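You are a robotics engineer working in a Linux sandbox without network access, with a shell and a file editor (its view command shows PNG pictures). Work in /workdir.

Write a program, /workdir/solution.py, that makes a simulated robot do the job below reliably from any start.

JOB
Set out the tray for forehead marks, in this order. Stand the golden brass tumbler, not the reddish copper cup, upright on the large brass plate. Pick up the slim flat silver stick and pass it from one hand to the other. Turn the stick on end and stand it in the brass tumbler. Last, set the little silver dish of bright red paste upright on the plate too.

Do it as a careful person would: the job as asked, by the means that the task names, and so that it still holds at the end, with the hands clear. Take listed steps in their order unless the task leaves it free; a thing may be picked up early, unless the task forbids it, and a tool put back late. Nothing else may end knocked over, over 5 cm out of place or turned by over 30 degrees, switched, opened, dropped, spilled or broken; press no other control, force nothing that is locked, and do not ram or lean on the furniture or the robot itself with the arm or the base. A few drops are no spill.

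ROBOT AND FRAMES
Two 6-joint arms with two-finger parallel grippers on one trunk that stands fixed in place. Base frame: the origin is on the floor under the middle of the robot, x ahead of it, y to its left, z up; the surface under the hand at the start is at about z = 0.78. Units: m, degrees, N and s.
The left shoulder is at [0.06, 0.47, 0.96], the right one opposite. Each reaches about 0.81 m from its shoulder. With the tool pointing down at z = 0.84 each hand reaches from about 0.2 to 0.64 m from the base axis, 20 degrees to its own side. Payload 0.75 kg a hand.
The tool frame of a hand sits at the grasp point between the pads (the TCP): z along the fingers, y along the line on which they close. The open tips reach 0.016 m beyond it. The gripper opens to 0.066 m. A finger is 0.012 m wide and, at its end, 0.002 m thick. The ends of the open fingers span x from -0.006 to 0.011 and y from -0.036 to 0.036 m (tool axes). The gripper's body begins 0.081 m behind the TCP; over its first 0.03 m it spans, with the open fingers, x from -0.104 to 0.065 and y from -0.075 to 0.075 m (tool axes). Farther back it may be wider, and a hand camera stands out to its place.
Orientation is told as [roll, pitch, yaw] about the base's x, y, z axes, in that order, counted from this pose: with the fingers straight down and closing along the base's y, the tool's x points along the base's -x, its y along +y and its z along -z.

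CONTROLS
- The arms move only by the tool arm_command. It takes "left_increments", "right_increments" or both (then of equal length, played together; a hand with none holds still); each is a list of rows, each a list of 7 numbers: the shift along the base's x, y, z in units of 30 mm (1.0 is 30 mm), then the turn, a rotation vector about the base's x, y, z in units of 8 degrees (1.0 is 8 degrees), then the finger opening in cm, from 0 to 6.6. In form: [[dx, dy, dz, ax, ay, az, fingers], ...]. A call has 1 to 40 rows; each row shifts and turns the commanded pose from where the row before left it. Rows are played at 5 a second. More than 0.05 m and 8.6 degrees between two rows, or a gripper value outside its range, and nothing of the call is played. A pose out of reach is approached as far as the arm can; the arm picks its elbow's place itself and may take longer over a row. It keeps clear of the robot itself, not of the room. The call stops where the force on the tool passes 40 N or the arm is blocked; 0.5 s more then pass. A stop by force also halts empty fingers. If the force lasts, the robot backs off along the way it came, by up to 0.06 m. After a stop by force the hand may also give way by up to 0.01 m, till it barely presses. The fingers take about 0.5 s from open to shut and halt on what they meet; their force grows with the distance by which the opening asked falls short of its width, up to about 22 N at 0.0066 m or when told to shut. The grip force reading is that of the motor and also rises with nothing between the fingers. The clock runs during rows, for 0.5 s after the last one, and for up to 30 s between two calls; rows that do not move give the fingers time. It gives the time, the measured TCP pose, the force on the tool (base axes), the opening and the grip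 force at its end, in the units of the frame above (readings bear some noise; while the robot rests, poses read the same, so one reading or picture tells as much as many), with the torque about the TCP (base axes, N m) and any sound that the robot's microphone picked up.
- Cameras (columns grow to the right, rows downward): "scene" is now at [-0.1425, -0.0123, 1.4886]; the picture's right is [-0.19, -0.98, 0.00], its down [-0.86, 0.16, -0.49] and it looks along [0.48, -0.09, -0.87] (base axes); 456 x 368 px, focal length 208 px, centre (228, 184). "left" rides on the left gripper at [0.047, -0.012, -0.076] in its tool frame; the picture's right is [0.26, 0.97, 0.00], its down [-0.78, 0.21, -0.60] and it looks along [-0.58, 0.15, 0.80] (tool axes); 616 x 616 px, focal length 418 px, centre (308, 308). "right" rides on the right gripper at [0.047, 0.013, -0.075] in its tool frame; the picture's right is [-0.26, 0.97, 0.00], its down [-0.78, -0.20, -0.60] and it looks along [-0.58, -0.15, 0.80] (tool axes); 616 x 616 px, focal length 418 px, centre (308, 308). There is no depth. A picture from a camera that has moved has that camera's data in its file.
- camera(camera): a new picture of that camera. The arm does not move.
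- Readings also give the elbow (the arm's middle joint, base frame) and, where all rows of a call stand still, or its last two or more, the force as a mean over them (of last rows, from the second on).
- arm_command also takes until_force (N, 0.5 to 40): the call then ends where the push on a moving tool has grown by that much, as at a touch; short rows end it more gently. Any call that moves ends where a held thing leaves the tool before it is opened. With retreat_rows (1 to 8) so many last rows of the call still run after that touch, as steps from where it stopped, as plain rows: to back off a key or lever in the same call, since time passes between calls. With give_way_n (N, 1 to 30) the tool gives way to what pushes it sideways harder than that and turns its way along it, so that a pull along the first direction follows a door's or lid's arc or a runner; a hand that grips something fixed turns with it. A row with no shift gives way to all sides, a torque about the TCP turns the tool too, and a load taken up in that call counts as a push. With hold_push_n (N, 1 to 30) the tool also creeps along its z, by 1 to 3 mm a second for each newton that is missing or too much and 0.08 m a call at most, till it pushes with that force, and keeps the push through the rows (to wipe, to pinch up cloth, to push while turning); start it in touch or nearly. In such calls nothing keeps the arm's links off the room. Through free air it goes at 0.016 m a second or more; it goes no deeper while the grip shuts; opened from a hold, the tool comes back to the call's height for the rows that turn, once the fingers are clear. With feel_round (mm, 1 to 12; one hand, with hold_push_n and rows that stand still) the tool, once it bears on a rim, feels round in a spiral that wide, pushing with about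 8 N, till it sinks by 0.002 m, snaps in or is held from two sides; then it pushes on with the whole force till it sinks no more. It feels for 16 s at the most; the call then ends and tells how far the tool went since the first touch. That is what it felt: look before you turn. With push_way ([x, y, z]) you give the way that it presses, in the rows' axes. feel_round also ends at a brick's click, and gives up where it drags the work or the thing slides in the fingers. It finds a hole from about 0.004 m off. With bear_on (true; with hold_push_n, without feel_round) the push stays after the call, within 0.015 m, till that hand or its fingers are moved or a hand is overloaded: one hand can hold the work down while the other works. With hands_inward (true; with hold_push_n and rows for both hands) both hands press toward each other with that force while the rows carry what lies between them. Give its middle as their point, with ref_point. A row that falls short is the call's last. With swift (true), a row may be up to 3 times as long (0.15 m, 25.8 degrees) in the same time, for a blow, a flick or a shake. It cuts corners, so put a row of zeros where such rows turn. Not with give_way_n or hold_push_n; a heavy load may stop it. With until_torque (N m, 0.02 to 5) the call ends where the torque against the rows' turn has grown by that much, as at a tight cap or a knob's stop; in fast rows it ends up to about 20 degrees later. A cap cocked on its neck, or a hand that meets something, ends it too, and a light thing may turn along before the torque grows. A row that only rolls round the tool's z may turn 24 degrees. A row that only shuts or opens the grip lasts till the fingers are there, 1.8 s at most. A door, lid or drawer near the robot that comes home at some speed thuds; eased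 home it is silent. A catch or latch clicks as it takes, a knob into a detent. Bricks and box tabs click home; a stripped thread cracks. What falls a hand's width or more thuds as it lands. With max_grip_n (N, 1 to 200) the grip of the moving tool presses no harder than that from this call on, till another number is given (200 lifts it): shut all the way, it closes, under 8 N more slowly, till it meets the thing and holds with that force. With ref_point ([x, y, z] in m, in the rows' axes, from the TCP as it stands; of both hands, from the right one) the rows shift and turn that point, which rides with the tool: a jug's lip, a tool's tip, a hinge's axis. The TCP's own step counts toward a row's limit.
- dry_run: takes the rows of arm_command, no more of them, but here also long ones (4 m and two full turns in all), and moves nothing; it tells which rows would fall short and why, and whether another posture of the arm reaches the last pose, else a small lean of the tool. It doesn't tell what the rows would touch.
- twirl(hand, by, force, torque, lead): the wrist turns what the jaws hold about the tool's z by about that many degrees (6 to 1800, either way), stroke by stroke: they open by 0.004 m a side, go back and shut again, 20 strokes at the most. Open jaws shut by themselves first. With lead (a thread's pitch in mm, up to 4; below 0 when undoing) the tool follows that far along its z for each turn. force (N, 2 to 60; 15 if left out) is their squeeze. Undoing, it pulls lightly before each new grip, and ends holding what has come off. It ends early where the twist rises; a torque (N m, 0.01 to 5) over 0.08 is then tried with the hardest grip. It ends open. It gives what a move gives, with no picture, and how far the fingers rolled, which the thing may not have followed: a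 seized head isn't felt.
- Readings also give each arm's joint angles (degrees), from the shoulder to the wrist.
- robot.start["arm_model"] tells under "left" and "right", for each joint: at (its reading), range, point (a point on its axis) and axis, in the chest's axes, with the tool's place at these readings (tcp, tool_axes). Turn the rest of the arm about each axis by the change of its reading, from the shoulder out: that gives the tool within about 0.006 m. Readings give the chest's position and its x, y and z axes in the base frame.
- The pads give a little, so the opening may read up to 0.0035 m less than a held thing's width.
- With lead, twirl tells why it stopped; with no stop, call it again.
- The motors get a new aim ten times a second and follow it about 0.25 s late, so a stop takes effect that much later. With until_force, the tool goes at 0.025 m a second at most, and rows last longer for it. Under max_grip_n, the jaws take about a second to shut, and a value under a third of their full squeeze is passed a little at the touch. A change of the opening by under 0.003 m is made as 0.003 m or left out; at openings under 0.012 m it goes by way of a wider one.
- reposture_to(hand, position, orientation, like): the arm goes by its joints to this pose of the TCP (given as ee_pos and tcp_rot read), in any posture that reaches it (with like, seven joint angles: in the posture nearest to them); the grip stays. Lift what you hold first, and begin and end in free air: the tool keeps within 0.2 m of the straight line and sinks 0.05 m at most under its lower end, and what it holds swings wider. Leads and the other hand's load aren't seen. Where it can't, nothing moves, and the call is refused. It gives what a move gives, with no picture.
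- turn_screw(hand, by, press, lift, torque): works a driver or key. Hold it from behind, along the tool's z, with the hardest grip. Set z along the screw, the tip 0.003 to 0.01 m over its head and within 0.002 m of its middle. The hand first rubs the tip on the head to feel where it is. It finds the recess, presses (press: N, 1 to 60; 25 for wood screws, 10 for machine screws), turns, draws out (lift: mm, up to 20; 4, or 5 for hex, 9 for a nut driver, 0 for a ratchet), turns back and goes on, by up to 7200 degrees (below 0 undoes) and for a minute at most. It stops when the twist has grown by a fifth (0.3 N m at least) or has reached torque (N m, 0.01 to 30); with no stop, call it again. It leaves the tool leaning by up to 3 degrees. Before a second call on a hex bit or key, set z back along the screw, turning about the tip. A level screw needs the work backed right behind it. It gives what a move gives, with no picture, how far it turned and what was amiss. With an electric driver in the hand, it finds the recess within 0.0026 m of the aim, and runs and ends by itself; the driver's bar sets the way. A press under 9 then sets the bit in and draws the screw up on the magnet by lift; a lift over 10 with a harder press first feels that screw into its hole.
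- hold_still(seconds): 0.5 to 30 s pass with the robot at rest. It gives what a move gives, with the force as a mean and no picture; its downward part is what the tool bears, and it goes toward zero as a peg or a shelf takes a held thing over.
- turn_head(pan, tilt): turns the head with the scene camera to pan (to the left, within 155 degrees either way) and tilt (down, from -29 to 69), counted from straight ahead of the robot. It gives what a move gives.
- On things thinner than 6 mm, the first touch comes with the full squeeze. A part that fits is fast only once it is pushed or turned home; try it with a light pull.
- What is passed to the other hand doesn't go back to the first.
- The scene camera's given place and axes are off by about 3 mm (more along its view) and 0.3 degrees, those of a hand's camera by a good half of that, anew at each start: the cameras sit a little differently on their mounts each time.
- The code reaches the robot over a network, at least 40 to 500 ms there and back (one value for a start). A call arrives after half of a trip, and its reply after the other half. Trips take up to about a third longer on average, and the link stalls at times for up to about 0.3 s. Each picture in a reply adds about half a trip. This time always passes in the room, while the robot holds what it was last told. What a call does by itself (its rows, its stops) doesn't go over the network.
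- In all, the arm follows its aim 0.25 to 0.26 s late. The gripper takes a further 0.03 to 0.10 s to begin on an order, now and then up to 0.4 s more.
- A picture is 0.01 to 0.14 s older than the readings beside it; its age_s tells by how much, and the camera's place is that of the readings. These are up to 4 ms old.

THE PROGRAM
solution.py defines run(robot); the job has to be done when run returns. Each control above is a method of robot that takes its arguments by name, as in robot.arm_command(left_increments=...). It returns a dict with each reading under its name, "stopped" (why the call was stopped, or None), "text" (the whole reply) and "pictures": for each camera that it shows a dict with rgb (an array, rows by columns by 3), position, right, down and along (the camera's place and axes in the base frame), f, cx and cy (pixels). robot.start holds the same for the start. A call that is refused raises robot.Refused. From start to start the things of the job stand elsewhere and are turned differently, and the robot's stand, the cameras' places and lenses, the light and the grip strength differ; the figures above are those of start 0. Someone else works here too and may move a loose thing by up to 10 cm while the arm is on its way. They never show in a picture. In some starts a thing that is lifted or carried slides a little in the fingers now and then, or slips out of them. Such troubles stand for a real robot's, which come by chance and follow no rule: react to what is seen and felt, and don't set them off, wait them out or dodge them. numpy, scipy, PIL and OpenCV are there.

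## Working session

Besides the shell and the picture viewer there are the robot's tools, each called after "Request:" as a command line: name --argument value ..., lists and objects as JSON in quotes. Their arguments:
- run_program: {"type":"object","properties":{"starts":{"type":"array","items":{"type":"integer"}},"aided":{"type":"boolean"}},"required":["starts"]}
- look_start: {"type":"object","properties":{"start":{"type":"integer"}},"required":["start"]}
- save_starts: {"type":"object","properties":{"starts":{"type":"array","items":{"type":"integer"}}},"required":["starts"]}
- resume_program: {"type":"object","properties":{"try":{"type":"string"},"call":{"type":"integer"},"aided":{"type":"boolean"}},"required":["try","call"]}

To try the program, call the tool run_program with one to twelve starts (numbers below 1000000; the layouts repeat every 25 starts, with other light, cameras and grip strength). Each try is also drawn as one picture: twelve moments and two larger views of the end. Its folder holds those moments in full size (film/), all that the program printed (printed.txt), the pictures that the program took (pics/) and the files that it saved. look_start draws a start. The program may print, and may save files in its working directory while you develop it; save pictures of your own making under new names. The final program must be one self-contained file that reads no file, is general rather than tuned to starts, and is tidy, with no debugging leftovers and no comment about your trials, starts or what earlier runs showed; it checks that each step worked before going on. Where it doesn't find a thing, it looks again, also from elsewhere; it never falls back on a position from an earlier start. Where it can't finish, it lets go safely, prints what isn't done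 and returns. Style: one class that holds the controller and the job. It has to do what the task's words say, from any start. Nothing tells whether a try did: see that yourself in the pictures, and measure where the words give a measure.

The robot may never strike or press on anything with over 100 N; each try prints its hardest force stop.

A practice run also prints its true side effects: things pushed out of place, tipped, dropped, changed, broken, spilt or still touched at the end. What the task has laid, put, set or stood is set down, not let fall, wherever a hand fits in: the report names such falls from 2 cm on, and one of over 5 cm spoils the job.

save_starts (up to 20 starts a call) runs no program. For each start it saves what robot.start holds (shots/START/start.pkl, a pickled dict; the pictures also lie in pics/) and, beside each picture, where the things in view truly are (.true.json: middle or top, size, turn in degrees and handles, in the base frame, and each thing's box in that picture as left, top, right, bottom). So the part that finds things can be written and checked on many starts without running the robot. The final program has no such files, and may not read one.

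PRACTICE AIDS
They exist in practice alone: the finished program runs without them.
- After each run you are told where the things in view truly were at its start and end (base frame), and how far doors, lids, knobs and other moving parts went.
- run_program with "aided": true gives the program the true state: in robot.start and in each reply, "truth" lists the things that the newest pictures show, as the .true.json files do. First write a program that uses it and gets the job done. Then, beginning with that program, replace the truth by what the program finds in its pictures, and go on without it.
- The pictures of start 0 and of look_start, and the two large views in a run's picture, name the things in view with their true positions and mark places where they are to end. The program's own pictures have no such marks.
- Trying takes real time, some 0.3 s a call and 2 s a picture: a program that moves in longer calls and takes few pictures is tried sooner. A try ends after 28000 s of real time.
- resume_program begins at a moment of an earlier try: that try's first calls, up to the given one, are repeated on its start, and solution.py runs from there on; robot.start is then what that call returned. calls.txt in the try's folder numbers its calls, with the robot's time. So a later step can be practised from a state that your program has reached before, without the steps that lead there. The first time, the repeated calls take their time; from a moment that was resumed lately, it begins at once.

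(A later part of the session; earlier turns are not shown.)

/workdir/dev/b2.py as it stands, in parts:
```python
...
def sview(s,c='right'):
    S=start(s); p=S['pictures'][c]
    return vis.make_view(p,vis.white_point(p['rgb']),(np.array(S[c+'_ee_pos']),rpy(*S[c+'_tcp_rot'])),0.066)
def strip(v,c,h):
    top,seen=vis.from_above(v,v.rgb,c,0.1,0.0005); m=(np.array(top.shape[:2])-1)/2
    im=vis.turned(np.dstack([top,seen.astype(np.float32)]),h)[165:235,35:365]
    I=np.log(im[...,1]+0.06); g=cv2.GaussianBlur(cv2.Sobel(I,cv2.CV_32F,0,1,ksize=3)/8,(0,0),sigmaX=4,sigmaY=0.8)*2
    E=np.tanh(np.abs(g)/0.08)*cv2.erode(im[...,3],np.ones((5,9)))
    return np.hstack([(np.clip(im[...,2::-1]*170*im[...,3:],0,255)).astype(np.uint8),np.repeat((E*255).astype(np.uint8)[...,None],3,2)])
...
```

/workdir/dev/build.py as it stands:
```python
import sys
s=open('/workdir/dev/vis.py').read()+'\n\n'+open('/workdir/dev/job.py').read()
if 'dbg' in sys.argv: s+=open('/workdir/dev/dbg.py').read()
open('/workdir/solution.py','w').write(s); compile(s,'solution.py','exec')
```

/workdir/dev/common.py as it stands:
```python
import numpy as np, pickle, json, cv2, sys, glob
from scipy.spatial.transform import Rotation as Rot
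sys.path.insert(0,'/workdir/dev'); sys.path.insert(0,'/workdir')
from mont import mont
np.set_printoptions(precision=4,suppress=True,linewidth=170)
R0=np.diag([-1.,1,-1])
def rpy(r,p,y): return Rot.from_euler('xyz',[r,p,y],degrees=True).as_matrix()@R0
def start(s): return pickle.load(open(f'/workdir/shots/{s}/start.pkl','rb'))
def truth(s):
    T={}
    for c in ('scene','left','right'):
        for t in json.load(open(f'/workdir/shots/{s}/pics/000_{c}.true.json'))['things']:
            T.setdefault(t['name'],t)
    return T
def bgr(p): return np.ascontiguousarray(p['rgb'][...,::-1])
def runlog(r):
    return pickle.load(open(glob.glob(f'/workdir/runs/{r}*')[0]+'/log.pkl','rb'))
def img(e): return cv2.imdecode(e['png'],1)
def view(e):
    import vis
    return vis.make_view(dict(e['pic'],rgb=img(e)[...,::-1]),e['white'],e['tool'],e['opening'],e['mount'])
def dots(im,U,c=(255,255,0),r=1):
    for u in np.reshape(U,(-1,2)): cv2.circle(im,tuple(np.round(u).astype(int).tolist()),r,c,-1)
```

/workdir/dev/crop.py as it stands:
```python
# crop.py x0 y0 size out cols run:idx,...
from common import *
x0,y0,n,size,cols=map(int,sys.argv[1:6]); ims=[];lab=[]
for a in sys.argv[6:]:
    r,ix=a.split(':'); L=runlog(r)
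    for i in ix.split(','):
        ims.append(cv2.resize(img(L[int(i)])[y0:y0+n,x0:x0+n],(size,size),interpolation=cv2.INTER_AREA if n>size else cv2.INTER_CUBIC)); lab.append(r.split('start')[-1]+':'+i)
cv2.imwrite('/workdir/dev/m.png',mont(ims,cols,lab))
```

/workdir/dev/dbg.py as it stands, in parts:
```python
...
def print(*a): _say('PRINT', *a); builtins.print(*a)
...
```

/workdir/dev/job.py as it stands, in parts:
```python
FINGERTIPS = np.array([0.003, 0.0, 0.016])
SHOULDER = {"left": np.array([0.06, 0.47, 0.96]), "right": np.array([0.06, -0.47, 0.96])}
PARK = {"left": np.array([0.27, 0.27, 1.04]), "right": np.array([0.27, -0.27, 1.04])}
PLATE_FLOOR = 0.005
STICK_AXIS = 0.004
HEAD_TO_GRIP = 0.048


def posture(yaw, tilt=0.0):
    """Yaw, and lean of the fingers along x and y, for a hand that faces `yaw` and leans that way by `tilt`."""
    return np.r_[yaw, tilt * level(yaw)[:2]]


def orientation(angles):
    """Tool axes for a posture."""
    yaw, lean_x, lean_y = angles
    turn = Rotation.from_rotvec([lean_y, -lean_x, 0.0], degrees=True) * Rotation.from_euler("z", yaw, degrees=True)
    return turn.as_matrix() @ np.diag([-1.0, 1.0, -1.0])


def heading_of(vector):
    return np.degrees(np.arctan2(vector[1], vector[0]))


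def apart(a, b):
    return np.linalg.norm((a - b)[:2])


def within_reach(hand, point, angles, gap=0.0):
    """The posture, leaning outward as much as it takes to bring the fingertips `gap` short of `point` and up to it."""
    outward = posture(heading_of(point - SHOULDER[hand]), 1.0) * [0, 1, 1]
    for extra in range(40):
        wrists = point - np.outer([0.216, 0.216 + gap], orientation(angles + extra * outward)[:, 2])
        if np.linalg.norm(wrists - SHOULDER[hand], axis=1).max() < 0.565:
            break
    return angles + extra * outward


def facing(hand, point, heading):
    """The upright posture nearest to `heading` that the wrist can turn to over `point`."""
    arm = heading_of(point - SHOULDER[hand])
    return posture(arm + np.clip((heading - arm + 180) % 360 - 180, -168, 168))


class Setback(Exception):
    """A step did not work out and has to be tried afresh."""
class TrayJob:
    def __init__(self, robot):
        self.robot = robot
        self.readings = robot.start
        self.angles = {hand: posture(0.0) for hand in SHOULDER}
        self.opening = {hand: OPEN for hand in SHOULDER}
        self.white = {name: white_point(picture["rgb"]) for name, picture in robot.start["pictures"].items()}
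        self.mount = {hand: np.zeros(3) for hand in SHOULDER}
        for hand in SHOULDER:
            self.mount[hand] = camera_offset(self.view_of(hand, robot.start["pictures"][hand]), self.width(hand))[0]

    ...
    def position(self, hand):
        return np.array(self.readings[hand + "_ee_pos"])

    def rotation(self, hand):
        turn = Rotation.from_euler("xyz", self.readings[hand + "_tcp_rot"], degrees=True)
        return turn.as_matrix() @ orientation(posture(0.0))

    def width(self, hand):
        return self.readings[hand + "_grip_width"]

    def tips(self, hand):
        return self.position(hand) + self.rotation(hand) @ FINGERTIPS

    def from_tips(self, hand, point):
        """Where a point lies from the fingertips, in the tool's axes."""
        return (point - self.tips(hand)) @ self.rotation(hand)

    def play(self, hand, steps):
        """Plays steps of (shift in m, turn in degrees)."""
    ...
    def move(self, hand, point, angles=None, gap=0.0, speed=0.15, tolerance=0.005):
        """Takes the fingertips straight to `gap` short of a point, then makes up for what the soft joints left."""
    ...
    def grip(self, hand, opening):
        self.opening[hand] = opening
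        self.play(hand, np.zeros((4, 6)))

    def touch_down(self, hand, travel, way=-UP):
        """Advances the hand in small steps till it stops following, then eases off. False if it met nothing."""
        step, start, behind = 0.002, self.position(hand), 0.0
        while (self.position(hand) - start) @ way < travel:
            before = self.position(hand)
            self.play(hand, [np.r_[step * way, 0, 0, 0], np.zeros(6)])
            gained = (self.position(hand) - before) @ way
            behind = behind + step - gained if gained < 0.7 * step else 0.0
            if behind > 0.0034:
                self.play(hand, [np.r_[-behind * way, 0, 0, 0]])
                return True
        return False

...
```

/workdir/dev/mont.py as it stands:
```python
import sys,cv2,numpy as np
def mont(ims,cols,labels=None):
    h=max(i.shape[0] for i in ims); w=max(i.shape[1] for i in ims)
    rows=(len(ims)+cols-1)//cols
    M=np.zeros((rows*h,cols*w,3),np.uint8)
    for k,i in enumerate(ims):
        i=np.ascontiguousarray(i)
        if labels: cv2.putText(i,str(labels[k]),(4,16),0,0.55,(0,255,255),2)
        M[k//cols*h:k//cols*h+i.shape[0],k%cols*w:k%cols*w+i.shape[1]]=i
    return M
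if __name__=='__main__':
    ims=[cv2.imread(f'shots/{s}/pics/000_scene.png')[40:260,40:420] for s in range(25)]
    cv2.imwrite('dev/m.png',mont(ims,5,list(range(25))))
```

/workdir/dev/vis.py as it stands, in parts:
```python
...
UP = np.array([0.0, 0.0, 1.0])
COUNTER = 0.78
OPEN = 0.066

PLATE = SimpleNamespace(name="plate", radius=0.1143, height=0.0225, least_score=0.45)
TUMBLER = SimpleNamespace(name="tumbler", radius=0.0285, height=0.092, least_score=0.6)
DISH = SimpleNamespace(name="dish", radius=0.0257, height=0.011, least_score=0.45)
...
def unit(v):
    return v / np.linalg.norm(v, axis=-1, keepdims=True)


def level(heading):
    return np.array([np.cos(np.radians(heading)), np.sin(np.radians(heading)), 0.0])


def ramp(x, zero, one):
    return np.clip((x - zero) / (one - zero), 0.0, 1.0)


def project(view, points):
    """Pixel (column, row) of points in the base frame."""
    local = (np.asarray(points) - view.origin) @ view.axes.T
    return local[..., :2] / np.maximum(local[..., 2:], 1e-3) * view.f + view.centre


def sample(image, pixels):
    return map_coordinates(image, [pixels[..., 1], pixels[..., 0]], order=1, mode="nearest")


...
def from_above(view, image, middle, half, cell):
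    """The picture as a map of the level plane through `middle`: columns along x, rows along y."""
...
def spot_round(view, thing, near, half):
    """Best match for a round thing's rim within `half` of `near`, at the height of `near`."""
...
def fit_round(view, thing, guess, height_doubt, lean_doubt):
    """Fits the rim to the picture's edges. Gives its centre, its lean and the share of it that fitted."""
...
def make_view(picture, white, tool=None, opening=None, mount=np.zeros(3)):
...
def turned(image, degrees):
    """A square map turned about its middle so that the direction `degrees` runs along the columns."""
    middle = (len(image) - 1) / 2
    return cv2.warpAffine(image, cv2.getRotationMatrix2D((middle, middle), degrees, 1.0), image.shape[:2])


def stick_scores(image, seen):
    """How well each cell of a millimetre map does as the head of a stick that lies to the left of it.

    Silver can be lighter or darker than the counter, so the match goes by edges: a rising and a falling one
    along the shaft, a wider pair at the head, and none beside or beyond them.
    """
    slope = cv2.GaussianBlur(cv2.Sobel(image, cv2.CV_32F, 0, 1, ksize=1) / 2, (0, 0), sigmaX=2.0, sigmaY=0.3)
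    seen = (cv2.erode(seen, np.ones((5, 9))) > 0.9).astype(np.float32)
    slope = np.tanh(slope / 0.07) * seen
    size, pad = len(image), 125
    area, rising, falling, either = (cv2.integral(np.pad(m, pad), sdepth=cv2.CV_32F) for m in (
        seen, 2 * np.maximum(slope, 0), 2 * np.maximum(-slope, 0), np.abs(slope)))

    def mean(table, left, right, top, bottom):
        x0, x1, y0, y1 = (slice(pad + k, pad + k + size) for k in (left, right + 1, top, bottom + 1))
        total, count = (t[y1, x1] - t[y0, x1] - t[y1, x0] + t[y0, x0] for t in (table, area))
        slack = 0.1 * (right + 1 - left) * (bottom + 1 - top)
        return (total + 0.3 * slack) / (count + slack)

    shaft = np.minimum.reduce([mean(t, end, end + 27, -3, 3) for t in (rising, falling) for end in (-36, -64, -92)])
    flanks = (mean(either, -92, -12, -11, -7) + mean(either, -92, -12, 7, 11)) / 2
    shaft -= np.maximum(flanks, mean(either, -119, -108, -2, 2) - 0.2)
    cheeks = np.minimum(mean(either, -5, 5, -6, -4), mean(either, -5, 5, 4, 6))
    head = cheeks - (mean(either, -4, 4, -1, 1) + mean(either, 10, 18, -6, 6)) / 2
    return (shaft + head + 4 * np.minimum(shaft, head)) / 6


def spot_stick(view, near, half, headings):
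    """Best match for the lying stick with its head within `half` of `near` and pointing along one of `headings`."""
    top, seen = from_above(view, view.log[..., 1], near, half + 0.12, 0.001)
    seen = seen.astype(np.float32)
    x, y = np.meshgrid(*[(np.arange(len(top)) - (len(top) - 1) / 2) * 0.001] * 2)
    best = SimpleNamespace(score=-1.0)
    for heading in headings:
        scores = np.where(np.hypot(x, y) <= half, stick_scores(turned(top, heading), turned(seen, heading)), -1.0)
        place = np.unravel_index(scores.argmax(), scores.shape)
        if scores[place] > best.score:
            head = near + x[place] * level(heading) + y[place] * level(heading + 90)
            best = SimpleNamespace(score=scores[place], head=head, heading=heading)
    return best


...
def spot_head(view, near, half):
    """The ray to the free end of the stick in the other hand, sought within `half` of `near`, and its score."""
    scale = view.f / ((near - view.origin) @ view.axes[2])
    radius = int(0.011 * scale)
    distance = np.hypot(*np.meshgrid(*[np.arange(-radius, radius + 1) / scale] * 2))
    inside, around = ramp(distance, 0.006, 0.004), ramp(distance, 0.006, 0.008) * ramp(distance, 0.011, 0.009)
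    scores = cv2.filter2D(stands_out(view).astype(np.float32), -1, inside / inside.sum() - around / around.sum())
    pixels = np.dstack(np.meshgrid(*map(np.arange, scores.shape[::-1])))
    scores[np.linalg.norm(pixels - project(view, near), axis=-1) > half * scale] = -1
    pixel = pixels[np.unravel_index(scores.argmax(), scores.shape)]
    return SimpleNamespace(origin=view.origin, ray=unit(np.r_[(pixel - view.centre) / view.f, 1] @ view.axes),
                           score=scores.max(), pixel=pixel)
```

View /workdir/dev/m.png

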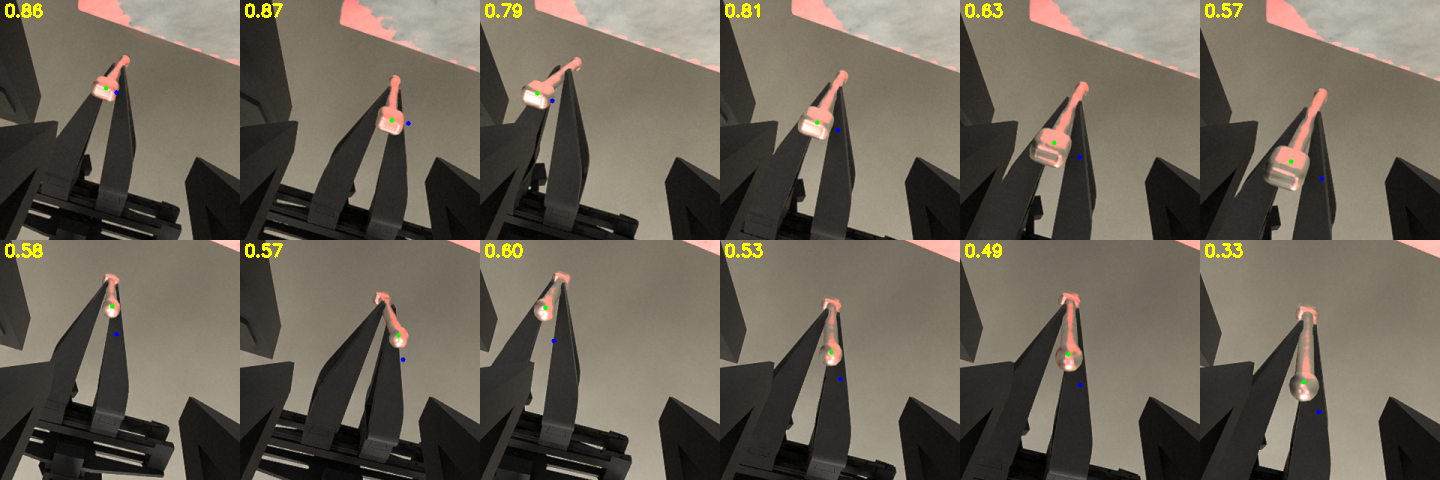

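```bash
cd /workdir/dev && python3 - <<'E'
s=open('vis.py').read()
a=s.index("def stick_scores"); b=s.index("def spot_stick")
s=s[:a]+'''def sharp_edges(image):
    """Signed strength, up to 1, of the edges that run along the rows; soft shadows are left out."""
    slope = cv2.GaussianBlur(cv2.Sobel(image, cv2.CV_32F, 0, 1, ksize=1) / 2, (0, 0), sigmaX=1.5, sigmaY=0.3)
    return np.tanh((slope - cv2.medianBlur(cv2.blur(slope, (1, 5)), 5) * 0.8) / 0.05)


def stick_scores(image, seen):
    """How well each cell of a millimetre map does as the head of a stick that lies to the left of it.

    Silver can be lighter or darker than the counter, so the match goes by edges: a rising and a falling one
    along the shaft, a box of them at the head, and none beside the shaft.
    """
    seen = (cv2.erode(seen, np.ones((7, 7))) > 0.9).astype(np.float32)
    slope = sharp_edges(image) * seen
    size, pad = len(image), 125
    area, rising, falling, along, across = (cv2.integral(np.pad(m, pad), sdepth=cv2.CV_32F) for m in (
        seen, 2 * np.maximum(slope, 0), 2 * np.maximum(-slope, 0), np.abs(slope), np.abs(sharp_edges(image.T).T) * seen))

    def mean(table, left, right, top, bottom):
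        x0, x1, y0, y1 = (slice(pad + k, pad + k + size) for k in (left, right + 1, top, bottom + 1))
        total, count = (t[y1, x1] - t[y0, x1] - t[y1, x0] + t[y0, x0] for t in (table, area))
        slack = 0.1 * (right + 1 - left) * (bottom + 1 - top)
        return (total + 0.2 * slack) / (count + slack)

    shaft = np.minimum.reduce([mean(t, end, end + 27, -3, 3) for t in (rising, falling) for end in (-36, -64, -92)])
    flanks = (mean(along, -92, -12, -11, -7) + mean(along, -92, -12, 7, 11)) / 2
    shaft -= np.maximum(flanks, mean(along, -119, -108, -2, 2) - 0.3)
    sides = [mean(along, -5, 5, -6, -4), mean(along, -5, 5, 4, 6), mean(across, 5, 8, -4, 4),
             (mean(across, -8, -5, -5, -3) + mean(across, -8, -5, 3, 5)) / 2]
    head = (np.min(sides, axis=0) + np.mean(sides, axis=0)) / 2 - flanks
    return (shaft + head + 2 * np.minimum(shaft, head)) / 4


'''+s[b:]
open('vis.py','w').write(s)
E
cat > ev.py <<'E'
from common import *
import vis
from vis import *
from b2 import sview,strip
from multiprocessing import Pool
cv2.setNumThreads(1)
def cases():
    C=[]
    for r,ix in (('006_start2',(13,14)),('006_start4',(12,13,14,15)),('006_start5',(12,13)),('006_start6',(13,15))):
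        L=runlog(r); t=[t for t in L[0]['truth'] if 'stick' in t['name']][0]
        for i in ix: C.append((r[-1]+':%d'%i,L[i],t))
    for r in sys.argv[1:]:
      for d in sorted(glob.glob('/workdir/runs/'+r+'*')):
        L=pickle.load(open(d+'/log.pkl','rb'))
        for i,e in enumerate(L):
            tt=[t for t in (e['truth'] or []) if 'stick' in t['name']]
            if e['camera']=='right' and tt and any(f[0]=='spot_stick' for f in e.get('fits',[])): C.append((d.split('start')[-1]+':%d'%i,e,tt[0]))
    if not sys.argv[1:]:
      for s in (0,2,3,4,5,6,7,8,10,11,12,13,15,16,17,18,19,21,22,23,24): C.append(('s%d'%s,s,truth(s)['silver tilak stick']))
    return C
def one(c):
    n,e,t=c; v=sview(e) if isinstance(e,int) else view(e)
    near=np.r_[t['centre'][:2],.784]; half=0.2 if v.origin[2]>1.0 else 0.12
    H=near+0.0465*level(t['yaw']+180)
    top,seen=from_above(v,v.log[...,1],near,half+0.12,0.001); seen=seen.astype(np.float32)
    x,y=np.meshgrid(*[(np.arange(len(top))-(len(top)-1)/2)*0.001]*2); best={'t':(-1,),'f':(-1,),'o':(-1,)}
    for h in range(0,360,3):
        S=np.where(np.hypot(x,y)<=half,stick_scores(turned(top,h),turned(seen,h)),-1)
        dh=(h-t['yaw'])%360-180; mid=np.hypot(x-0.0465,y)<0.045
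        k='t' if abs(dh)<12 else 'f' if abs(dh)>168 else None
        for key,M in (((k,np.where(mid,S,-1)),('o',np.where(np.hypot(x-.0465,y)<.08,-1,S))) if k else (('o',S),)):
            p=np.unravel_index(M.argmax(),M.shape)
            if M[p]>best[key][0]: best[key]=(M[p],near+x[p]*level(h)+y[p]*level(h+90),h)
    w=max(best['f'],best['o'],key=lambda b:b[0]); bad=best['t'][0]<w[0]+0.05
    ims=[strip(v,b[1]-0.045*level(b[2]),b[2]) for b in (best['t'],w)] if bad else []
    return '%s h%.0f %.2f/%.2f/%.2f%s'%(n,(v.origin[2]-.78)*100,best['t'][0],best['f'][0],best['o'][0],' !' if bad else ''),ims,n
if __name__=='__main__':
    with Pool(2) as p: R=p.map(one,cases())
    print(' | '.join(r[0] for r in R))
    ims=[i for r in R for i in r[1]]
    if ims: cv2.imwrite('m.png',mont(ims,2,[r[2] for r in R for i in r[1]]))
E
time python3 ev.py
```

```text
2:13 h30 0.42/0.10/0.27 | 2:14 h18 0.31/0.07/0.25 | 4:12 h30 0.48/0.18/0.33 | 4:13 h19 0.38/0.21/0.20 | 4:14 h12 0.43/0.17/0.20 | 4:15 h9 0.33/0.13/0.24 | 5:12 h30 0.40/0.14/0.27 | 5:13 h18 0.38/0.13/0.25 | 6:13 h18 0.21/0.17/0.12 ! | 6:15 h18 0.23/0.22/0.13 ! | s0 h39 0.53/0.24/0.36 | s2 h35 0.45/0.15/0.22 | s3 h39 0.44/0.16/0.31 | s4 h38 0.53/0.39/0.36 | s5 h35 0.47/0.19/0.31 | s6 h35 0.39/0.15/0.29 | s7 h40 0.47/0.25/0.31 | s8 h40 0.49/0.20/0.33 | s10 h38 0.47/0.25/0.25 | s11 h35 0.46/0.17/0.32 | s12 h40 0.39/0.15/0.24 | s13 h35 0.36/0.22/0.23 | s15 h39 0.39/0.16/0.26 | s16 h35 0.45/0.23/0.37 | s17 h39 0.43/0.26/0.30 | s18 h40 0.41/0.13/0.27 | s19 h37 0.42/0.20/0.25 | s21 h41 0.46/0.17/0.39 | s22 h35 0.38/0.18/0.33 | s23 h42 0.41/0.17/0.22 | s24 h37 0.47/0.18/0.21
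real	1m14.010s
user	1m56.146s
sys	0m28.884s
```

```bash
cd /workdir/dev && sed -i "s/bad=best\['t'\]\[0\]<w\[0\]+0.05/bad=best['t'][0]<w[0]+0.05 or w[0]>0.3/; s/for b in (best\['t'\],w)\] if bad/for b in (w,)] if bad/" ev.py && python3 ev.py >/dev/null && echo ok
```

```text
ok
```

View /workdir/dev/m.png

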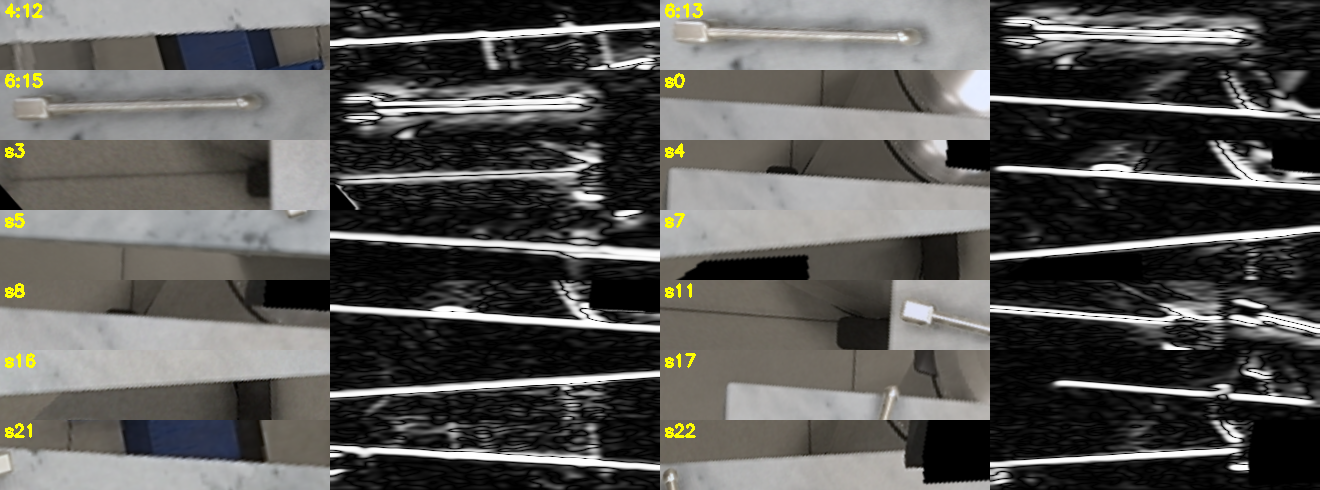

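```bash
cd /workdir/dev && python3 - <<'E'
s=open('vis.py').read()
s=s.replace("    return np.tanh((slope - cv2.medianBlur(cv2.blur(slope, (1, 5)), 5) * 0.8) / 0.05)","    soft = np.abs(cv2.medianBlur(slope, 5))\n    return np.sign(slope) * np.tanh(np.maximum(np.abs(slope) - 0.6 * soft, 0) / 0.045)")
open('vis.py','w').write(s)
E
python3 ev.py
```

```text
2:13 h30 0.37/0.05/0.30 ! | 2:14 h18 0.18/0.06/0.16 ! | 4:12 h30 0.41/0.12/0.28 | 4:13 h19 0.30/0.10/0.18 | 4:14 h12 0.27/0.04/0.14 | 4:15 h9 0.20/0.06/0.12 | 5:12 h30 0.37/0.09/0.25 | 5:13 h18 0.25/0.11/0.13 | 6:13 h18 0.14/0.11/0.12 ! | 6:15 h18 0.12/0.15/0.12 ! | s0 h39 0.46/0.18/0.26 | s2 h35 0.39/0.07/0.24 | s3 h39 0.37/0.09/0.28 | s4 h38 0.38/0.20/0.35 ! | s5 h35 0.43/0.13/0.20 | s6 h35 0.33/0.08/0.14 | s7 h40 0.36/0.20/0.28 | s8 h40 0.44/0.15/0.24 | s10 h38 0.29/0.17/0.26 ! | s11 h35 0.40/0.13/0.25 | s12 h40 0.33/0.08/0.25 | s13 h35 0.32/0.16/0.17 | s15 h39 0.30/0.08/0.24 | s16 h35 0.35/0.18/0.28 | s17 h39 0.36/0.13/0.18 | s18 h40 0.34/0.04/0.25 | s19 h37 0.35/0.11/0.22 | s21 h41 0.40/0.12/0.35 ! | s22 h35 0.29/0.09/0.26 ! | s23 h42 0.35/0.11/0.22 | s24 h37 0.39/0.08/0.22
```

```bash
cd /workdir/dev && python3 - <<'E'
s=open('vis.py').read()
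s=s.replace("    return (shaft + head + 2 * np.minimum(shaft, head)) / 4\n","    return np.sqrt(np.clip(shaft, 0, 0.5) * np.clip(head, 0, 0.6))\n")
s=s.replace("np.abs(slope) - 0.6 * soft, 0) / 0.045)","np.abs(slope) - 0.4 * soft, 0) / 0.05)")
open('vis.py','w').write(s)
E
python3 ev.py
```

```text
2:13 h30 0.35/0.06/0.30 ! | 2:14 h18 0.17/0.03/0.17 ! | 4:12 h30 0.40/0.06/0.32 ! | 4:13 h19 0.29/0.09/0.19 | 4:14 h12 0.27/0.00/0.15 | 4:15 h9 0.17/0.06/0.14 ! | 5:12 h30 0.33/0.09/0.30 ! | 5:13 h18 0.22/0.12/0.14 | 6:13 h18 0.10/0.13/0.11 ! | 6:15 h18 0.09/0.14/0.10 ! | s0 h39 0.44/0.17/0.32 ! | s2 h35 0.37/0.00/0.30 | s3 h39 0.34/0.05/0.29 ! | s4 h38 0.39/0.21/0.39 ! | s5 h35 0.41/0.12/0.23 | s6 h35 0.30/0.06/0.16 | s7 h40 0.33/0.21/0.32 ! | s8 h40 0.42/0.16/0.29 | s10 h38 0.28/0.18/0.29 ! | s11 h35 0.38/0.12/0.30 ! | s12 h40 0.32/0.06/0.30 ! | s13 h35 0.30/0.19/0.20 | s15 h39 0.29/0.07/0.29 ! | s16 h35 0.36/0.19/0.33 ! | s17 h39 0.33/0.13/0.20 | s18 h40 0.35/0.00/0.29 | s19 h37 0.33/0.06/0.27 | s21 h41 0.38/0.10/0.38 ! | s22 h35 0.25/0.09/0.30 ! | s23 h42 0.36/0.13/0.26 | s24 h37 0.37/0.03/0.26
```

```bash
cd /workdir/dev && python3 - <<'E'
s=open('vis.py').read()
a=s.index("def sharp_edges"); b=s.index("def spot_stick")
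s=s[:a]+'''def sharp_edges(image):
    """Strength, up to 1, of the edges that run along the rows; soft shadows are left out."""
    slope = cv2.GaussianBlur(cv2.Sobel(image, cv2.CV_32F, 0, 1, ksize=1) / 2, (0, 0), sigmaX=1.5, sigmaY=0.3)
    return np.tanh(np.abs(slope - 0.8 * cv2.blur(slope, (1, 5))) / 0.05)


def stick_scores(image, seen):
    """How well each cell of a millimetre map does as the head of a stick that lies to the left of it.

    Silver can be lighter or darker than the counter, so the match goes by edges: along the shaft and all round
    the head, with even ground on both sides.
    """
    seen = (cv2.erode(seen, np.ones((7, 7))) > 0.9).astype(np.float32)
    size, pad = len(image), 125
    area, shade, along, across = (cv2.integral(np.pad(m * seen, pad), sdepth=cv2.CV_32F) for m in (
        seen, image, sharp_edges(image), sharp_edges(image.T).T))

    def mean(table, left, right, top, bottom):
        x0, x1, y0, y1 = (slice(pad + k, pad + k + size) for k in (left, right + 1, top, bottom + 1))
        total, count = (t[y1, x1] - t[y0, x1] - t[y1, x0] + t[y0, x0] for t in (table, area))
        return total / (count + 0.06 * (right + 1 - left) * (bottom + 1 - top))

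    clutter = (mean(along, -92, -12, -11, -7) + mean(along, -92, -12, 7, 11)) / 2
    step = np.abs(mean(shade, -80, -20, -8, -6) - mean(shade, -80, -20, 6, 8))
    shaft = np.minimum.reduce([mean(along, end, end + 27, -3, 3) for end in (-36, -64, -92)])
    shaft -= np.maximum(clutter, mean(along, -119, -108, -2, 2) - 0.2) + np.maximum(step - 0.12, 0)
    sides = [mean(along, -5, 5, -6, -4), mean(along, -5, 5, 4, 6), mean(across, 5, 8, -4, 4),
             (mean(across, -8, -5, -5, -3) + mean(across, -8, -5, 3, 5)) / 2]
    head = (np.min(sides, axis=0) + np.mean(sides, axis=0)) / 2 - clutter
    return np.sqrt(np.clip(shaft, 0, 0.6) * np.clip(head, 0, 0.7))


'''+s[b:]
open('vis.py','w').write(s)
E
python3 ev.py
```

```text
2:13 h30 0.45/0.11/0.31 ! | 2:14 h18 0.45/0.13/0.25 | 4:12 h30 0.54/0.21/0.34 ! | 4:13 h19 0.49/0.23/0.19 | 4:14 h12 0.50/0.20/0.10 | 4:15 h9 0.45/0.15/0.15 | 5:12 h30 0.48/0.21/0.25 | 5:13 h18 0.43/0.22/0.19 | 6:13 h18 0.29/0.20/0.08 | 6:15 h18 0.27/0.24/0.08 ! | s0 h39 0.58/0.30/0.32 ! | s2 h35 0.48/0.17/0.24 | s3 h39 0.53/0.19/0.33 ! | s4 h38 0.55/0.23/0.40 ! | s5 h35 0.52/0.24/0.28 | s6 h35 0.48/0.17/0.13 | s7 h40 0.57/0.34/0.36 ! | s8 h40 0.56/0.23/0.31 ! | s10 h38 0.49/0.30/0.27 ! | s11 h35 0.57/0.25/0.37 ! | s12 h40 0.43/0.16/0.25 | s13 h35 0.41/0.27/0.27 | s15 h39 0.48/0.21/0.30 ! | s16 h35 0.52/0.29/0.34 ! | s17 h39 0.53/0.31/0.23 ! | s18 h40 0.43/0.17/0.40 ! | s19 h37 0.51/0.24/0.26 | s21 h41 0.54/0.19/0.42 ! | s22 h35 0.50/0.26/0.32 ! | s23 h42 0.46/0.19/0.25 | s24 h37 0.51/0.20/0.24
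```

```bash
cd /workdir/dev && cat >> vis.py <<'E'


def spot_tip(view, head):
    """Where the tip of the stick is that the camera's own hand holds by its `head`, and how well its edges fit."""
    slope_x, slope_y = (cv2.GaussianBlur(cv2.Sobel(view.log, cv2.CV_32F, *order, ksize=1) / 2, (0, 0), 1.0)
                        for order in ((1, 0), (0, 1)))
    sideways, endways = (np.tanh(np.abs(slope).max(axis=-1) / 0.03) for slope in (slope_x, slope_y))
    pitch, swing, shift = (grid.ravel() for grid in np.meshgrid(
        np.arange(-0.3, 0.3, 0.012), np.arange(-0.16, 0.16, 0.008), np.arange(-0.002, 0.0021, 0.001)))
    ways = unit(np.column_stack([pitch, swing, np.ones_like(pitch)])) @ view.tool.T
    heads = head + np.outer(shift, view.tool[:, 1])

    def mean(image, distances, offsets):
        points = heads[:, None, None] + ways[:, None, None] * distances[:, None, None]
        return sample(image, project(view, points + np.outer(offsets, view.tool[:, 1]))).mean(axis=(1, 2))

    def sides(distances):
        return np.minimum(mean(sideways, distances, [-0.0028]), mean(sideways, distances, [0.0028]))

    scores = (sides(np.linspace(0.025, 0.07, 10)) + sides(np.linspace(0.07, 0.097, 8))
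              - sides(np.linspace(0.118, 0.16, 8)) + mean(endways, np.array([0.108]), [-0.001, 0.0, 0.001])) / 3
    best = scores.argmax()
    return SimpleNamespace(tip=heads[best] + STICK_BEYOND_HEAD * ways[best], score=scores[best])
E
sed -i 's/^OPEN = 0.066/OPEN = 0.066\nSTICK_BEYOND_HEAD = 0.1/' vis.py
cat > b6.py <<'E'
from common import *
from vis import *
ims=[];lab=[]
for r in ('006_start2','006_start4','006_start5','006_start6'):
    L=runlog(r); p0=[f[2] for f in L[2]['fits'] if f[0]=='fit_round'][0].centre
    i=[i for i,e in enumerate(L) if e['camera']=='scene' and e['who'].startswith('place')][0]
    v=view(L[i]); g,sc=spot_round(v,PLATE,p0,0.12); f=fit_round(v,PLATE,g,0.002,0.005)
    print(r,'scene %.2f'%sc,np.round((f.centre-p0)*1e3,1),'%.2f'%f.support,end=' | ')
    p1=[f[2] for f in L[3]['fits'] if f[0]=='fit_round'][0].centre
    v=view(L[i-1]); g,sc=spot_round(v,PLATE,p1,0.12); f=fit_round(v,PLATE,g,0.01,0.05)
    print('hand %.2f'%sc,np.round((f.centre-p1)*1e3,1),'%.2f %.2f'%(f.support,f.shown))
    if r[-1] in '4': ims+= [cv2.resize(img(L[i])[60:220,150:310],(240,240)),cv2.resize(img(L[i-1]),(240,240),interpolation=cv2.INTER_AREA)]; lab+=['','']
for r,ix in (('006_start4',(25,26,27)),('006_start6',(31,32,33))):
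    L=runlog(r)
    for i in ix:
        v=view(L[i]); h=v.tcp+v.tool@[0.003 if r[-1]=='4' else 0.012,0,0.006]; f=spot_tip(v,h)
        print(r,i,np.round((f.tip-h)@v.tool*1e3,1),'%.2f'%f.score)
        im=img(L[i]); dots(im,project(v,np.array([h,f.tip])),(0,255,0),2); ims.append(im[60:300,190:430]); lab.append('')
cv2.imwrite('m.png',mont(ims,4,lab))
E
python3 b6.py
```

```text
006_start2 scene 0.73 [ 1.8  0.1 -1.4] 0.92 | hand 0.54 [ 36.7 -35.1   2.1] 0.54 0.64
006_start4 scene 0.75 [ 0.2 -0.  -0.8] 0.83 | hand 0.47 [ 32.1 -27.6   4.8] 0.44 0.61
006_start5 scene 0.71 [ 1.9  0.4 -1.5] 0.90 | hand 0.46 [ 44.2 -48.8  -0.1] 0.62 0.75
006_start6 scene 0.76 [ 0.5 -0.1 -0.8] 0.89 | hand 0.44 [ 43.6 -39.9   3.6] 0.55 0.74
006_start4 25 [-6.   3.2 99.8] 0.83
006_start4 26 [  1.2   0.8 100. ] 0.92
006_start4 27 [ 0.   3.  99.9] 0.88
006_start6 31 [-3.6 -1.6 99.9] 0.75
006_start6 32 [ -2.4  -1.6 100. ] 0.66
006_start6 33 [  2.4 -17.8  98.7] 0.89
```

View /workdir/dev/m.png

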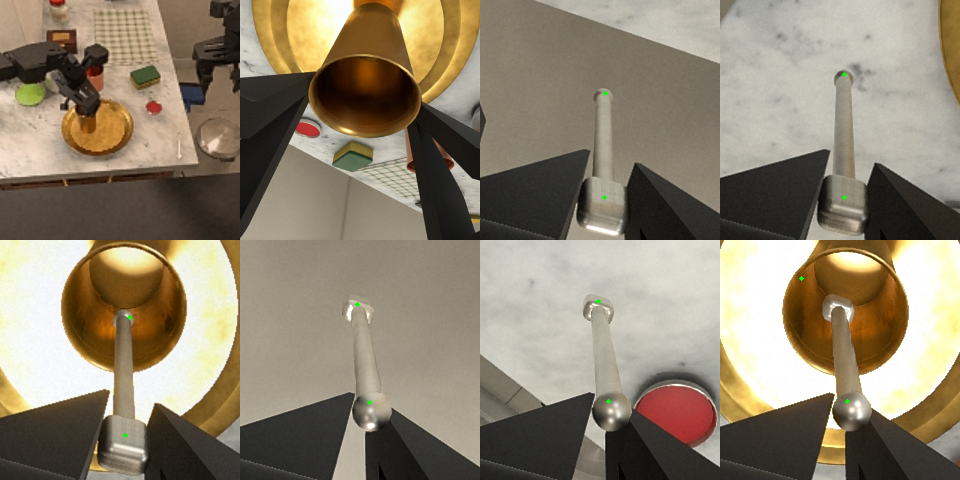

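```bash
cd /workdir/dev
python3 - <<'E'
s=open('job.py').read()
head=s[:s.index("FINGERTIPS")]
a=s.index("def within_reach"); b=s.index("def facing")
s=s[:a]+'''def within_reach(hand, point, angles, gap=0.0, towards=None):
    """The posture, leaning further (outward, or `towards` a heading) till a point and `gap` short of it are in reach."""
    lean = np.r_[0.0, level(heading_of(point - SHOULDER[hand]) if towards is None else towards)[:2]]
    for extra in range(35):
        wrists = point - np.outer([TIPS_TO_WRIST, TIPS_TO_WRIST + gap], orientation(angles + extra * lean)[:, 2])
        if np.linalg.norm(wrists - SHOULDER[hand], axis=1).max() < WRIST_REACH:
            break
    return angles + extra * lean


def meeting_point(sights, guess):
    """Where lines of sight cross, kept on the last of them."""
    across = [(np.eye(3) - np.outer(sight.ray, sight.ray), sight.origin) for sight in sights]
    across.append((0.015 * np.eye(3), guess))
    point = np.linalg.solve(sum(weight for weight, _ in across), sum(weight @ origin for weight, origin in across))
    last = sights[-1]
    return last.origin + last.ray * ((point - last.origin) @ last.ray)


'''+s[b:]
s=s.replace("PLATE_FLOOR = 0.005","TIPS_TO_WRIST = 0.216\nWRIST_REACH = 0.565\nHANDOVER = np.array([0.3, -0.14, 0.92])\nPLATE_FLOOR = 0.005\nCARRY_HEIGHT = 0.036\nTUMBLER_DEPTH = 0.085")
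s=s.replace("arm + np.clip((heading - arm + 180) % 360 - 180, -168, 168)","arm + np.clip(turn_between(arm, heading), -168, 168)")
s=s.replace("def apart(",'''def turn_between(first, second):
    return (second - first + 180) % 360 - 180


def apart(''')
s=s.replace('''        self.white = {''','''        self.taken_from = {}
        self.passed = False
        self.white = {''')
a=s.index("    def touch_down")
s=s[:a]+'''    def holds(self, hand):
        return self.width(hand) > self.opening[hand] + 0.002 and self.readings[hand + "_grasp_force"] > 5

    def touch_down(self, hand, travel, way=-UP):
        """Advances the hand in small steps till it stops following, then eases off. False if it met nothing."""
        step, start, behind = 0.0025, self.position(hand), 0.0
        while (self.position(hand) - start) @ way < travel:
            before = self.position(hand)
            self.play(hand, [np.r_[step * way, 0, 0, 0], np.zeros(6)])
            gained = (self.position(hand) - before) @ way
            pressing = self.readings[hand + "_force"][2] > 3
            behind = behind + step - gained if pressing and gained < 0.7 * step else 0.0
            if behind > 0.0034:
                self.play(hand, [np.r_[-behind * way, 0, 0, 0]])
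                return True
        return False

    def take(self, hand, name, opening, least, most):
        """Closes the fingers, checks by their width what they met, and lifts it."""
        self.grip(hand, opening)
        if not (self.holds(hand) and least < self.width(hand) < most):
            self.grip(hand, min(OPEN, most + 0.015))
            raise Setback(f"the fingers did not get the {name}")
        self.taken_from[hand] = (self.tips(hand), self.angles[hand])
        self.move(hand, self.tips(hand) + CARRY_HEIGHT * UP, speed=0.06)
        self.check_hold(hand, name)

    def check_hold(self, hand, name):
        if not self.holds(hand):
            raise Setback(f"the {name} has slipped out")

    def withdraw(self, hand, opening):
        """Opens the fingers and draws them back along themselves."""
        self.grip(hand, opening)
        self.move(hand, self.tips(hand), gap=0.07, speed=0.07, tolerance=0.02)
        self.opening[hand] = OPEN

    def park(self, hand):
        here = self.tips(hand)
        if here[2] < 0.93:
            self.move(hand, np.r_[here[:2], 0.95], tolerance=0.02)
        self.opening[hand] = OPEN
        self.move(hand, PARK[hand], posture(0.0), tolerance=0.03, speed=0.2)

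    def clear_away(self):
        """Sets down whatever the hands still hold, and parks them."""
        for hand in SHOULDER:
            if self.holds(hand):
                place, angles = self.taken_from[hand]
                self.move(hand, np.r_[self.tips(hand)[:2], max(self.tips(hand)[2], place[2] + CARRY_HEIGHT)])
                self.move(hand, np.r_[place[:2], self.tips(hand)[2]], angles, speed=0.08)
                self.move(hand, place + 0.02 * UP, speed=0.05)
                self.touch_down(hand, 0.12)
                self.withdraw(hand, min(OPEN, self.width(hand) + 0.02))
            if np.linalg.norm(self.tips(hand) - PARK[hand]) > 0.05:
                self.park(hand)

    # Looking

    def view_of(self, camera, picture):
        if camera == "scene":
            return make_view(picture, self.white[camera])
        tool = (self.position(camera), self.rotation(camera))
        return make_view(picture, self.white[camera], tool, self.width(camera), self.mount[camera])

    def look(self, camera):
        return self.view_of(camera, self.robot.camera(camera=camera)["pictures"][camera])

    def look_around(self, hand):
        """Pictures of this hand's side of the counter from one place after another, each with the spot it shows."""
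        for x, y in ((0.34, 0.2), (0.45, 0.2), (0.24, 0.2), (0.34, 0.07), (0.34, 0.32), (0.47, 0.07)):
            spot = np.array([x, y if hand == "left" else -y, COUNTER])
            above = spot + [-0.08, 0.0, 0.25]
            self.move(hand, above, within_reach(hand, above, posture(0.0)), tolerance=0.02)
            yield self.look(hand), spot

    def see(self, view, thing, near, half):
        """The rim of a round thing in one view, or None."""
        guess, score = spot_round(view, thing, near, half)
        if score < thing.least_score:
            return None
        doubts = (0.01, 0.05) if hasattr(view, "tool") else (0.002, 0.005)
        fit = fit_round(view, thing, guess, *doubts)
        return fit if fit.support > 0.35 else None

    def find(self, thing, hand):
        """The middle of a round thing's rim, from the head or else from an empty hand."""
        fit = self.see(self.look("scene"), thing, np.array([0.4, 0.05, COUNTER + thing.height]), 0.45)
        if fit:
            return fit.centre
        for view, spot in self.look_around(hand):
            fit = self.see(view, thing, spot + thing.height * UP, 0.2)
            if fit:
                return fit.centre
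        raise Setback(f"the {thing.name} is not to be seen")

    # The tumbler and the dish

    def survey_plate(self, hand, plate, shift, angles):
        """Where this hand's own readings put the spot `shift` from the middle of the plate's floor."""
        self.move(hand, np.r_[(plate + shift)[:2], 0.95] - 0.07 * level(angles[0]), angles, tolerance=0.015)
        view = self.look(hand)
        fit = self.see(view, PLATE, plate, 0.04)
        if fit is None:
            raise Setback("the plate is not where it was")
        upright = Rotation.from_rotvec([*-fit.lean, 0.0])
        return view.tcp + upright.apply(fit.centre - view.tcp) + shift + (PLATE_FLOOR - PLATE.height) * UP

    def close_in(self, hand, thing, rim, angles):
        """Brings the open fingertips to just over the rim, centred on it."""
        self.move(hand, np.r_[rim[:2], max(rim[2] + 0.07, 0.93)] - 0.03 * level(angles[0]), angles, tolerance=0.02)
        self.move(hand, rim, angles, 0.06, tolerance=0.012)
        gap, half = 0.06, 0.12
        for _ in range(10):
            fit = self.see(self.look(hand), thing, rim, half)
            if fit is None:
                raise Setback(f"the {thing.name} is not where it was")
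            rim, half = fit.centre, 0.04
            off = self.from_tips(hand, rim)
            if gap < 0.01 and abs(off[0]) < 0.003 and abs(off[1]) < 0.0013:
                return rim
            if np.hypot(*off[:2]) < 0.4 * gap:
                gap = max(0.007, gap - 0.035)
            self.move(hand, rim, gap=gap, speed=0.08, tolerance=0.002 if gap < 0.01 else 0.005)
        raise Setback(f"the fingers do not line up with the {thing.name}")

    def set_on_plate(self, hand, thing, goal, angles, plate):
        """Carries a thing low to where the fingertips are at `goal`, following the plate if that has moved."""
        for _ in range(3):
            self.move(hand, goal + (CARRY_HEIGHT - PLATE_FLOOR) * UP, angles, speed=0.08)
            fit = self.see(self.look("scene"), PLATE, plate, 0.12)
            if fit is None or apart(fit.centre, plate) < 0.008:
                break
            goal, plate = goal + (fit.centre - plate) * [1, 1, 0], fit.centre
        self.look(hand)
        self.move(hand, goal + 0.017 * UP, speed=0.04, tolerance=0.003)
        if not self.touch_down(hand, 0.04):
            raise Setback(f"the {thing.name} did not meet the plate")
        self.check_hold(hand, thing.name)
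        self.withdraw(hand, OPEN)
        self.look(hand)

    def place_tumbler(self):
        plate = self.find(PLATE, "left")
        yaw = heading_of(plate - SHOULDER["left"])
        shift = -0.042 * level(yaw)
        angles = within_reach("left", plate + shift + 0.08 * UP, posture(yaw, 15.0), 0.06, yaw)
        floor = self.survey_plate("left", plate, shift, angles)
        self.park("left")
        rim = self.close_in("left", TUMBLER, self.find(TUMBLER, "left"), angles)
        self.move("left", rim, gap=-0.02, speed=0.05, tolerance=0.003)
        goal = floor + TUMBLER.height * UP + self.tips("left") - rim
        self.take("left", TUMBLER.name, 0.046, 0.05, 0.063)
        self.set_on_plate("left", TUMBLER, goal, angles, plate)

    def place_dish(self):
        plate, tumbler = self.find(PLATE, "right"), self.find(TUMBLER, "right")
        inward = heading_of(tumbler - plate)
        shift = -0.044 * level(inward)
        yaw = inward - 35
        angles = within_reach("right", plate + shift, posture(yaw, 20.0), 0.03, yaw)
        floor = self.survey_plate("right", plate, shift, angles)
        self.park("right")
        rim = self.close_in("right", DISH, self.find(DISH, "right"), angles)
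        self.move("right", rim, gap=-0.002, speed=0.04, tolerance=0.002)
        self.touch_down("right", 0.02, self.rotation("right")[:, 2])
        self.look("right")
        goal = floor + (self.tips("right") - rim) * [1, 1, 0]
        self.take("right", DISH.name, 0.046, 0.05, 0.063)
        self.set_on_plate("right", DISH, goal, angles, plate)

    # The stick

    def find_stick(self):
        sticks = []
        for view, spot in self.look_around("right"):
            sticks.append(spot_stick(view, spot + STICK_AXIS * UP, 0.21, range(0, 360, 4)))
            if sticks[-1].score > 0.44:
                break
        stick = max(sticks, key=lambda found: found.score)
        if stick.score < 0.3:
            raise Setback("the stick is not to be seen")
        return stick

    def pick_stick(self):
        """Takes the stick across its middle in the right hand. Gives the place of its head from the fingertips."""
        hand, stick, stage = "right", self.find_stick(), 0
        for _ in range(7):
            self.opening[hand], gap, half, swing = STICK_APPROACH[stage]
            point = stick.head - HEAD_TO_GRIP * level(stick.heading)
            angles = within_reach(hand, point, facing(hand, point, stick.heading), 0.09)
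            self.move(hand, point - 0.3 * gap * level(stick.heading), angles, gap, speed=0.1, tolerance=0.003 + gap / 10)
            if stage == 2:
                self.touch_down(hand, 0.03)
                stick.head[2] = self.tips(hand)[2] + STICK_AXIS
            before = stick
            stick = spot_stick(self.look(hand), before.head, half, before.heading + np.arange(-swing, swing + 1, 3))
            if stick.score < 0.25:
                raise Setback("the stick is not where it was")
            if stage == 2:
                head = self.from_tips(hand, stick.head) * [1, 0, 1]
                self.take(hand, "stick", 0.0, 0.002, 0.009)
                return head
            stage += apart(stick.head, before.head) < 0.035 and abs(turn_between(before.heading, stick.heading)) < 15
        raise Setback("the fingers do not line up with the stick")

    def pass_stick(self, head):
        """The left hand takes the head end-on from the right. Gives its place from the left fingertips."""
        offering, taking = posture(90.0, 38.0), posture(-90.0, 52.0)
        self.move("right", self.tips("right") + 0.03 * UP, tolerance=0.02)
        self.move("right", HANDOVER - orientation(offering) @ head, offering, speed=0.1)
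        self.check_hold("right", "stick")
        guess = head = self.tips("right") + self.rotation("right") @ head
        self.opening["left"] = 0.045
        sights = []
        for gap, aside, half in ((0.05, 0.02, 0.035), (0.05, -0.02, 0.025), (0.025, 0, 0.012), (0, 0, 0.008), (-0.013, 0, 0.008)):
            self.move("left", head + [aside, 0, 0], taking, gap, speed=0.06 if sights else 0.15, tolerance=0.002)
            sights.append(spot_head(self.look("left"), head, half))
            if sights[-1].score < 0.2:
                raise Setback("the end of the stick is not to be seen")
            head = meeting_point(sights, guess)
        if abs(self.from_tips("left", head)[1]) > 0.002:
            self.move("left", head, gap=-0.013, speed=0.03, tolerance=0.002)
        head = self.from_tips("left", head) * [1, 0, 1]
        self.grip("left", 0.0)
        if not self.holds("left"):
            self.withdraw("left", 0.045)
            raise Setback("the left hand missed the stick")
        self.taken_from["left"] = (HANDOVER - [0.0, 0.0, 0.06], taking)
        self.passed = True
        self.withdraw("right", 0.03)
        self.park("right")
        self.check_hold("left", "stick")
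        return head

    def stand_stick(self, head, rim):
        hand = "left"
        angles = within_reach(hand, rim, posture(heading_of(rim - SHOULDER[hand]), 6.0), 0.12)
        self.move(hand, np.r_[HANDOVER[:2], 1.0], angles, speed=0.1, tolerance=0.01)
        tip = self.from_tips(hand, spot_tip(self.look(hand), self.tips(hand) + self.rotation(hand) @ head).tip)
        axes = orientation(angles)
        way = axes @ unit(tip - head)
        entry = -0.02 * way * [1, 1, 0]
        for _ in range(5):
            self.move(hand, rim + entry - 0.03 * way - axes @ tip, speed=0.1, tolerance=0.003)
            view = self.look(hand)
            spot_tip(view, self.tips(hand) + self.rotation(hand) @ head)
            fit = self.see(view, TUMBLER, rim, 0.12)
            if fit is None:
                raise Setback("the tumbler is not where it was")
            rim, shift = fit.centre, apart(fit.centre, rim)
            if shift < 0.004:
                break
        entry = rim - 0.05 * way * [1, 1, 0] - axes @ tip
        self.move(hand, entry - 0.012 * way, speed=0.05, tolerance=0.003)
        if self.touch_down(hand, 0.025, way):
            raise Setback("the stick has met the tumbler's rim")
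        self.look(hand)
        self.move(hand, entry + 0.06 * way, speed=0.05)
        self.touch_down(hand, 0.04, way)
        self.check_hold(hand, "stick")
        self.look(hand)
        self.withdraw(hand, self.width(hand) + 0.013)
        self.look(hand)

    def place_stick(self):
        rim = self.find(TUMBLER, "left") + PLATE_FLOOR * UP
        self.stand_stick(self.pass_stick(self.pick_stick()), rim)

    # The job

    def attempt(self, step):
        for _ in range(4):
            try:
                self.clear_away()
                step()
                return True
            except Setback as setback:
                print(f"Setback: {setback}")
        return False

    def run(self):
        for step in (self.place_tumbler, self.place_stick, self.place_dish):
            if not self.attempt(step):
                print("Not done:", step.__name__)
                break
        self.clear_away()
        self.look("scene")


def run(robot):
    TrayJob(robot).run()
'''
s=s.replace("HEAD_TO_GRIP = 0.048","HEAD_TO_GRIP = 0.048\nSTICK_APPROACH = ((0.05, 0.09, 0.12, 180), (0.03, 0.025, 0.02, 9), (0.03, 0.006, 0.015, 9))")
open('job.py','w').write(s)
s=open('vis.py').read()
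s=s.replace("radius = int(0.011 * scale)","radius = int(0.012 * scale)").replace("ramp(distance, 0.006, 0.004), ramp(distance, 0.006, 0.008) * ramp(distance, 0.011, 0.009)","ramp(distance, 0.007, 0.005), ramp(distance, 0.007, 0.009) * ramp(distance, 0.012, 0.01)")
open('vis.py','w').write(s)
E
python3 build.py dbg && echo ok
```

```text
ok
```

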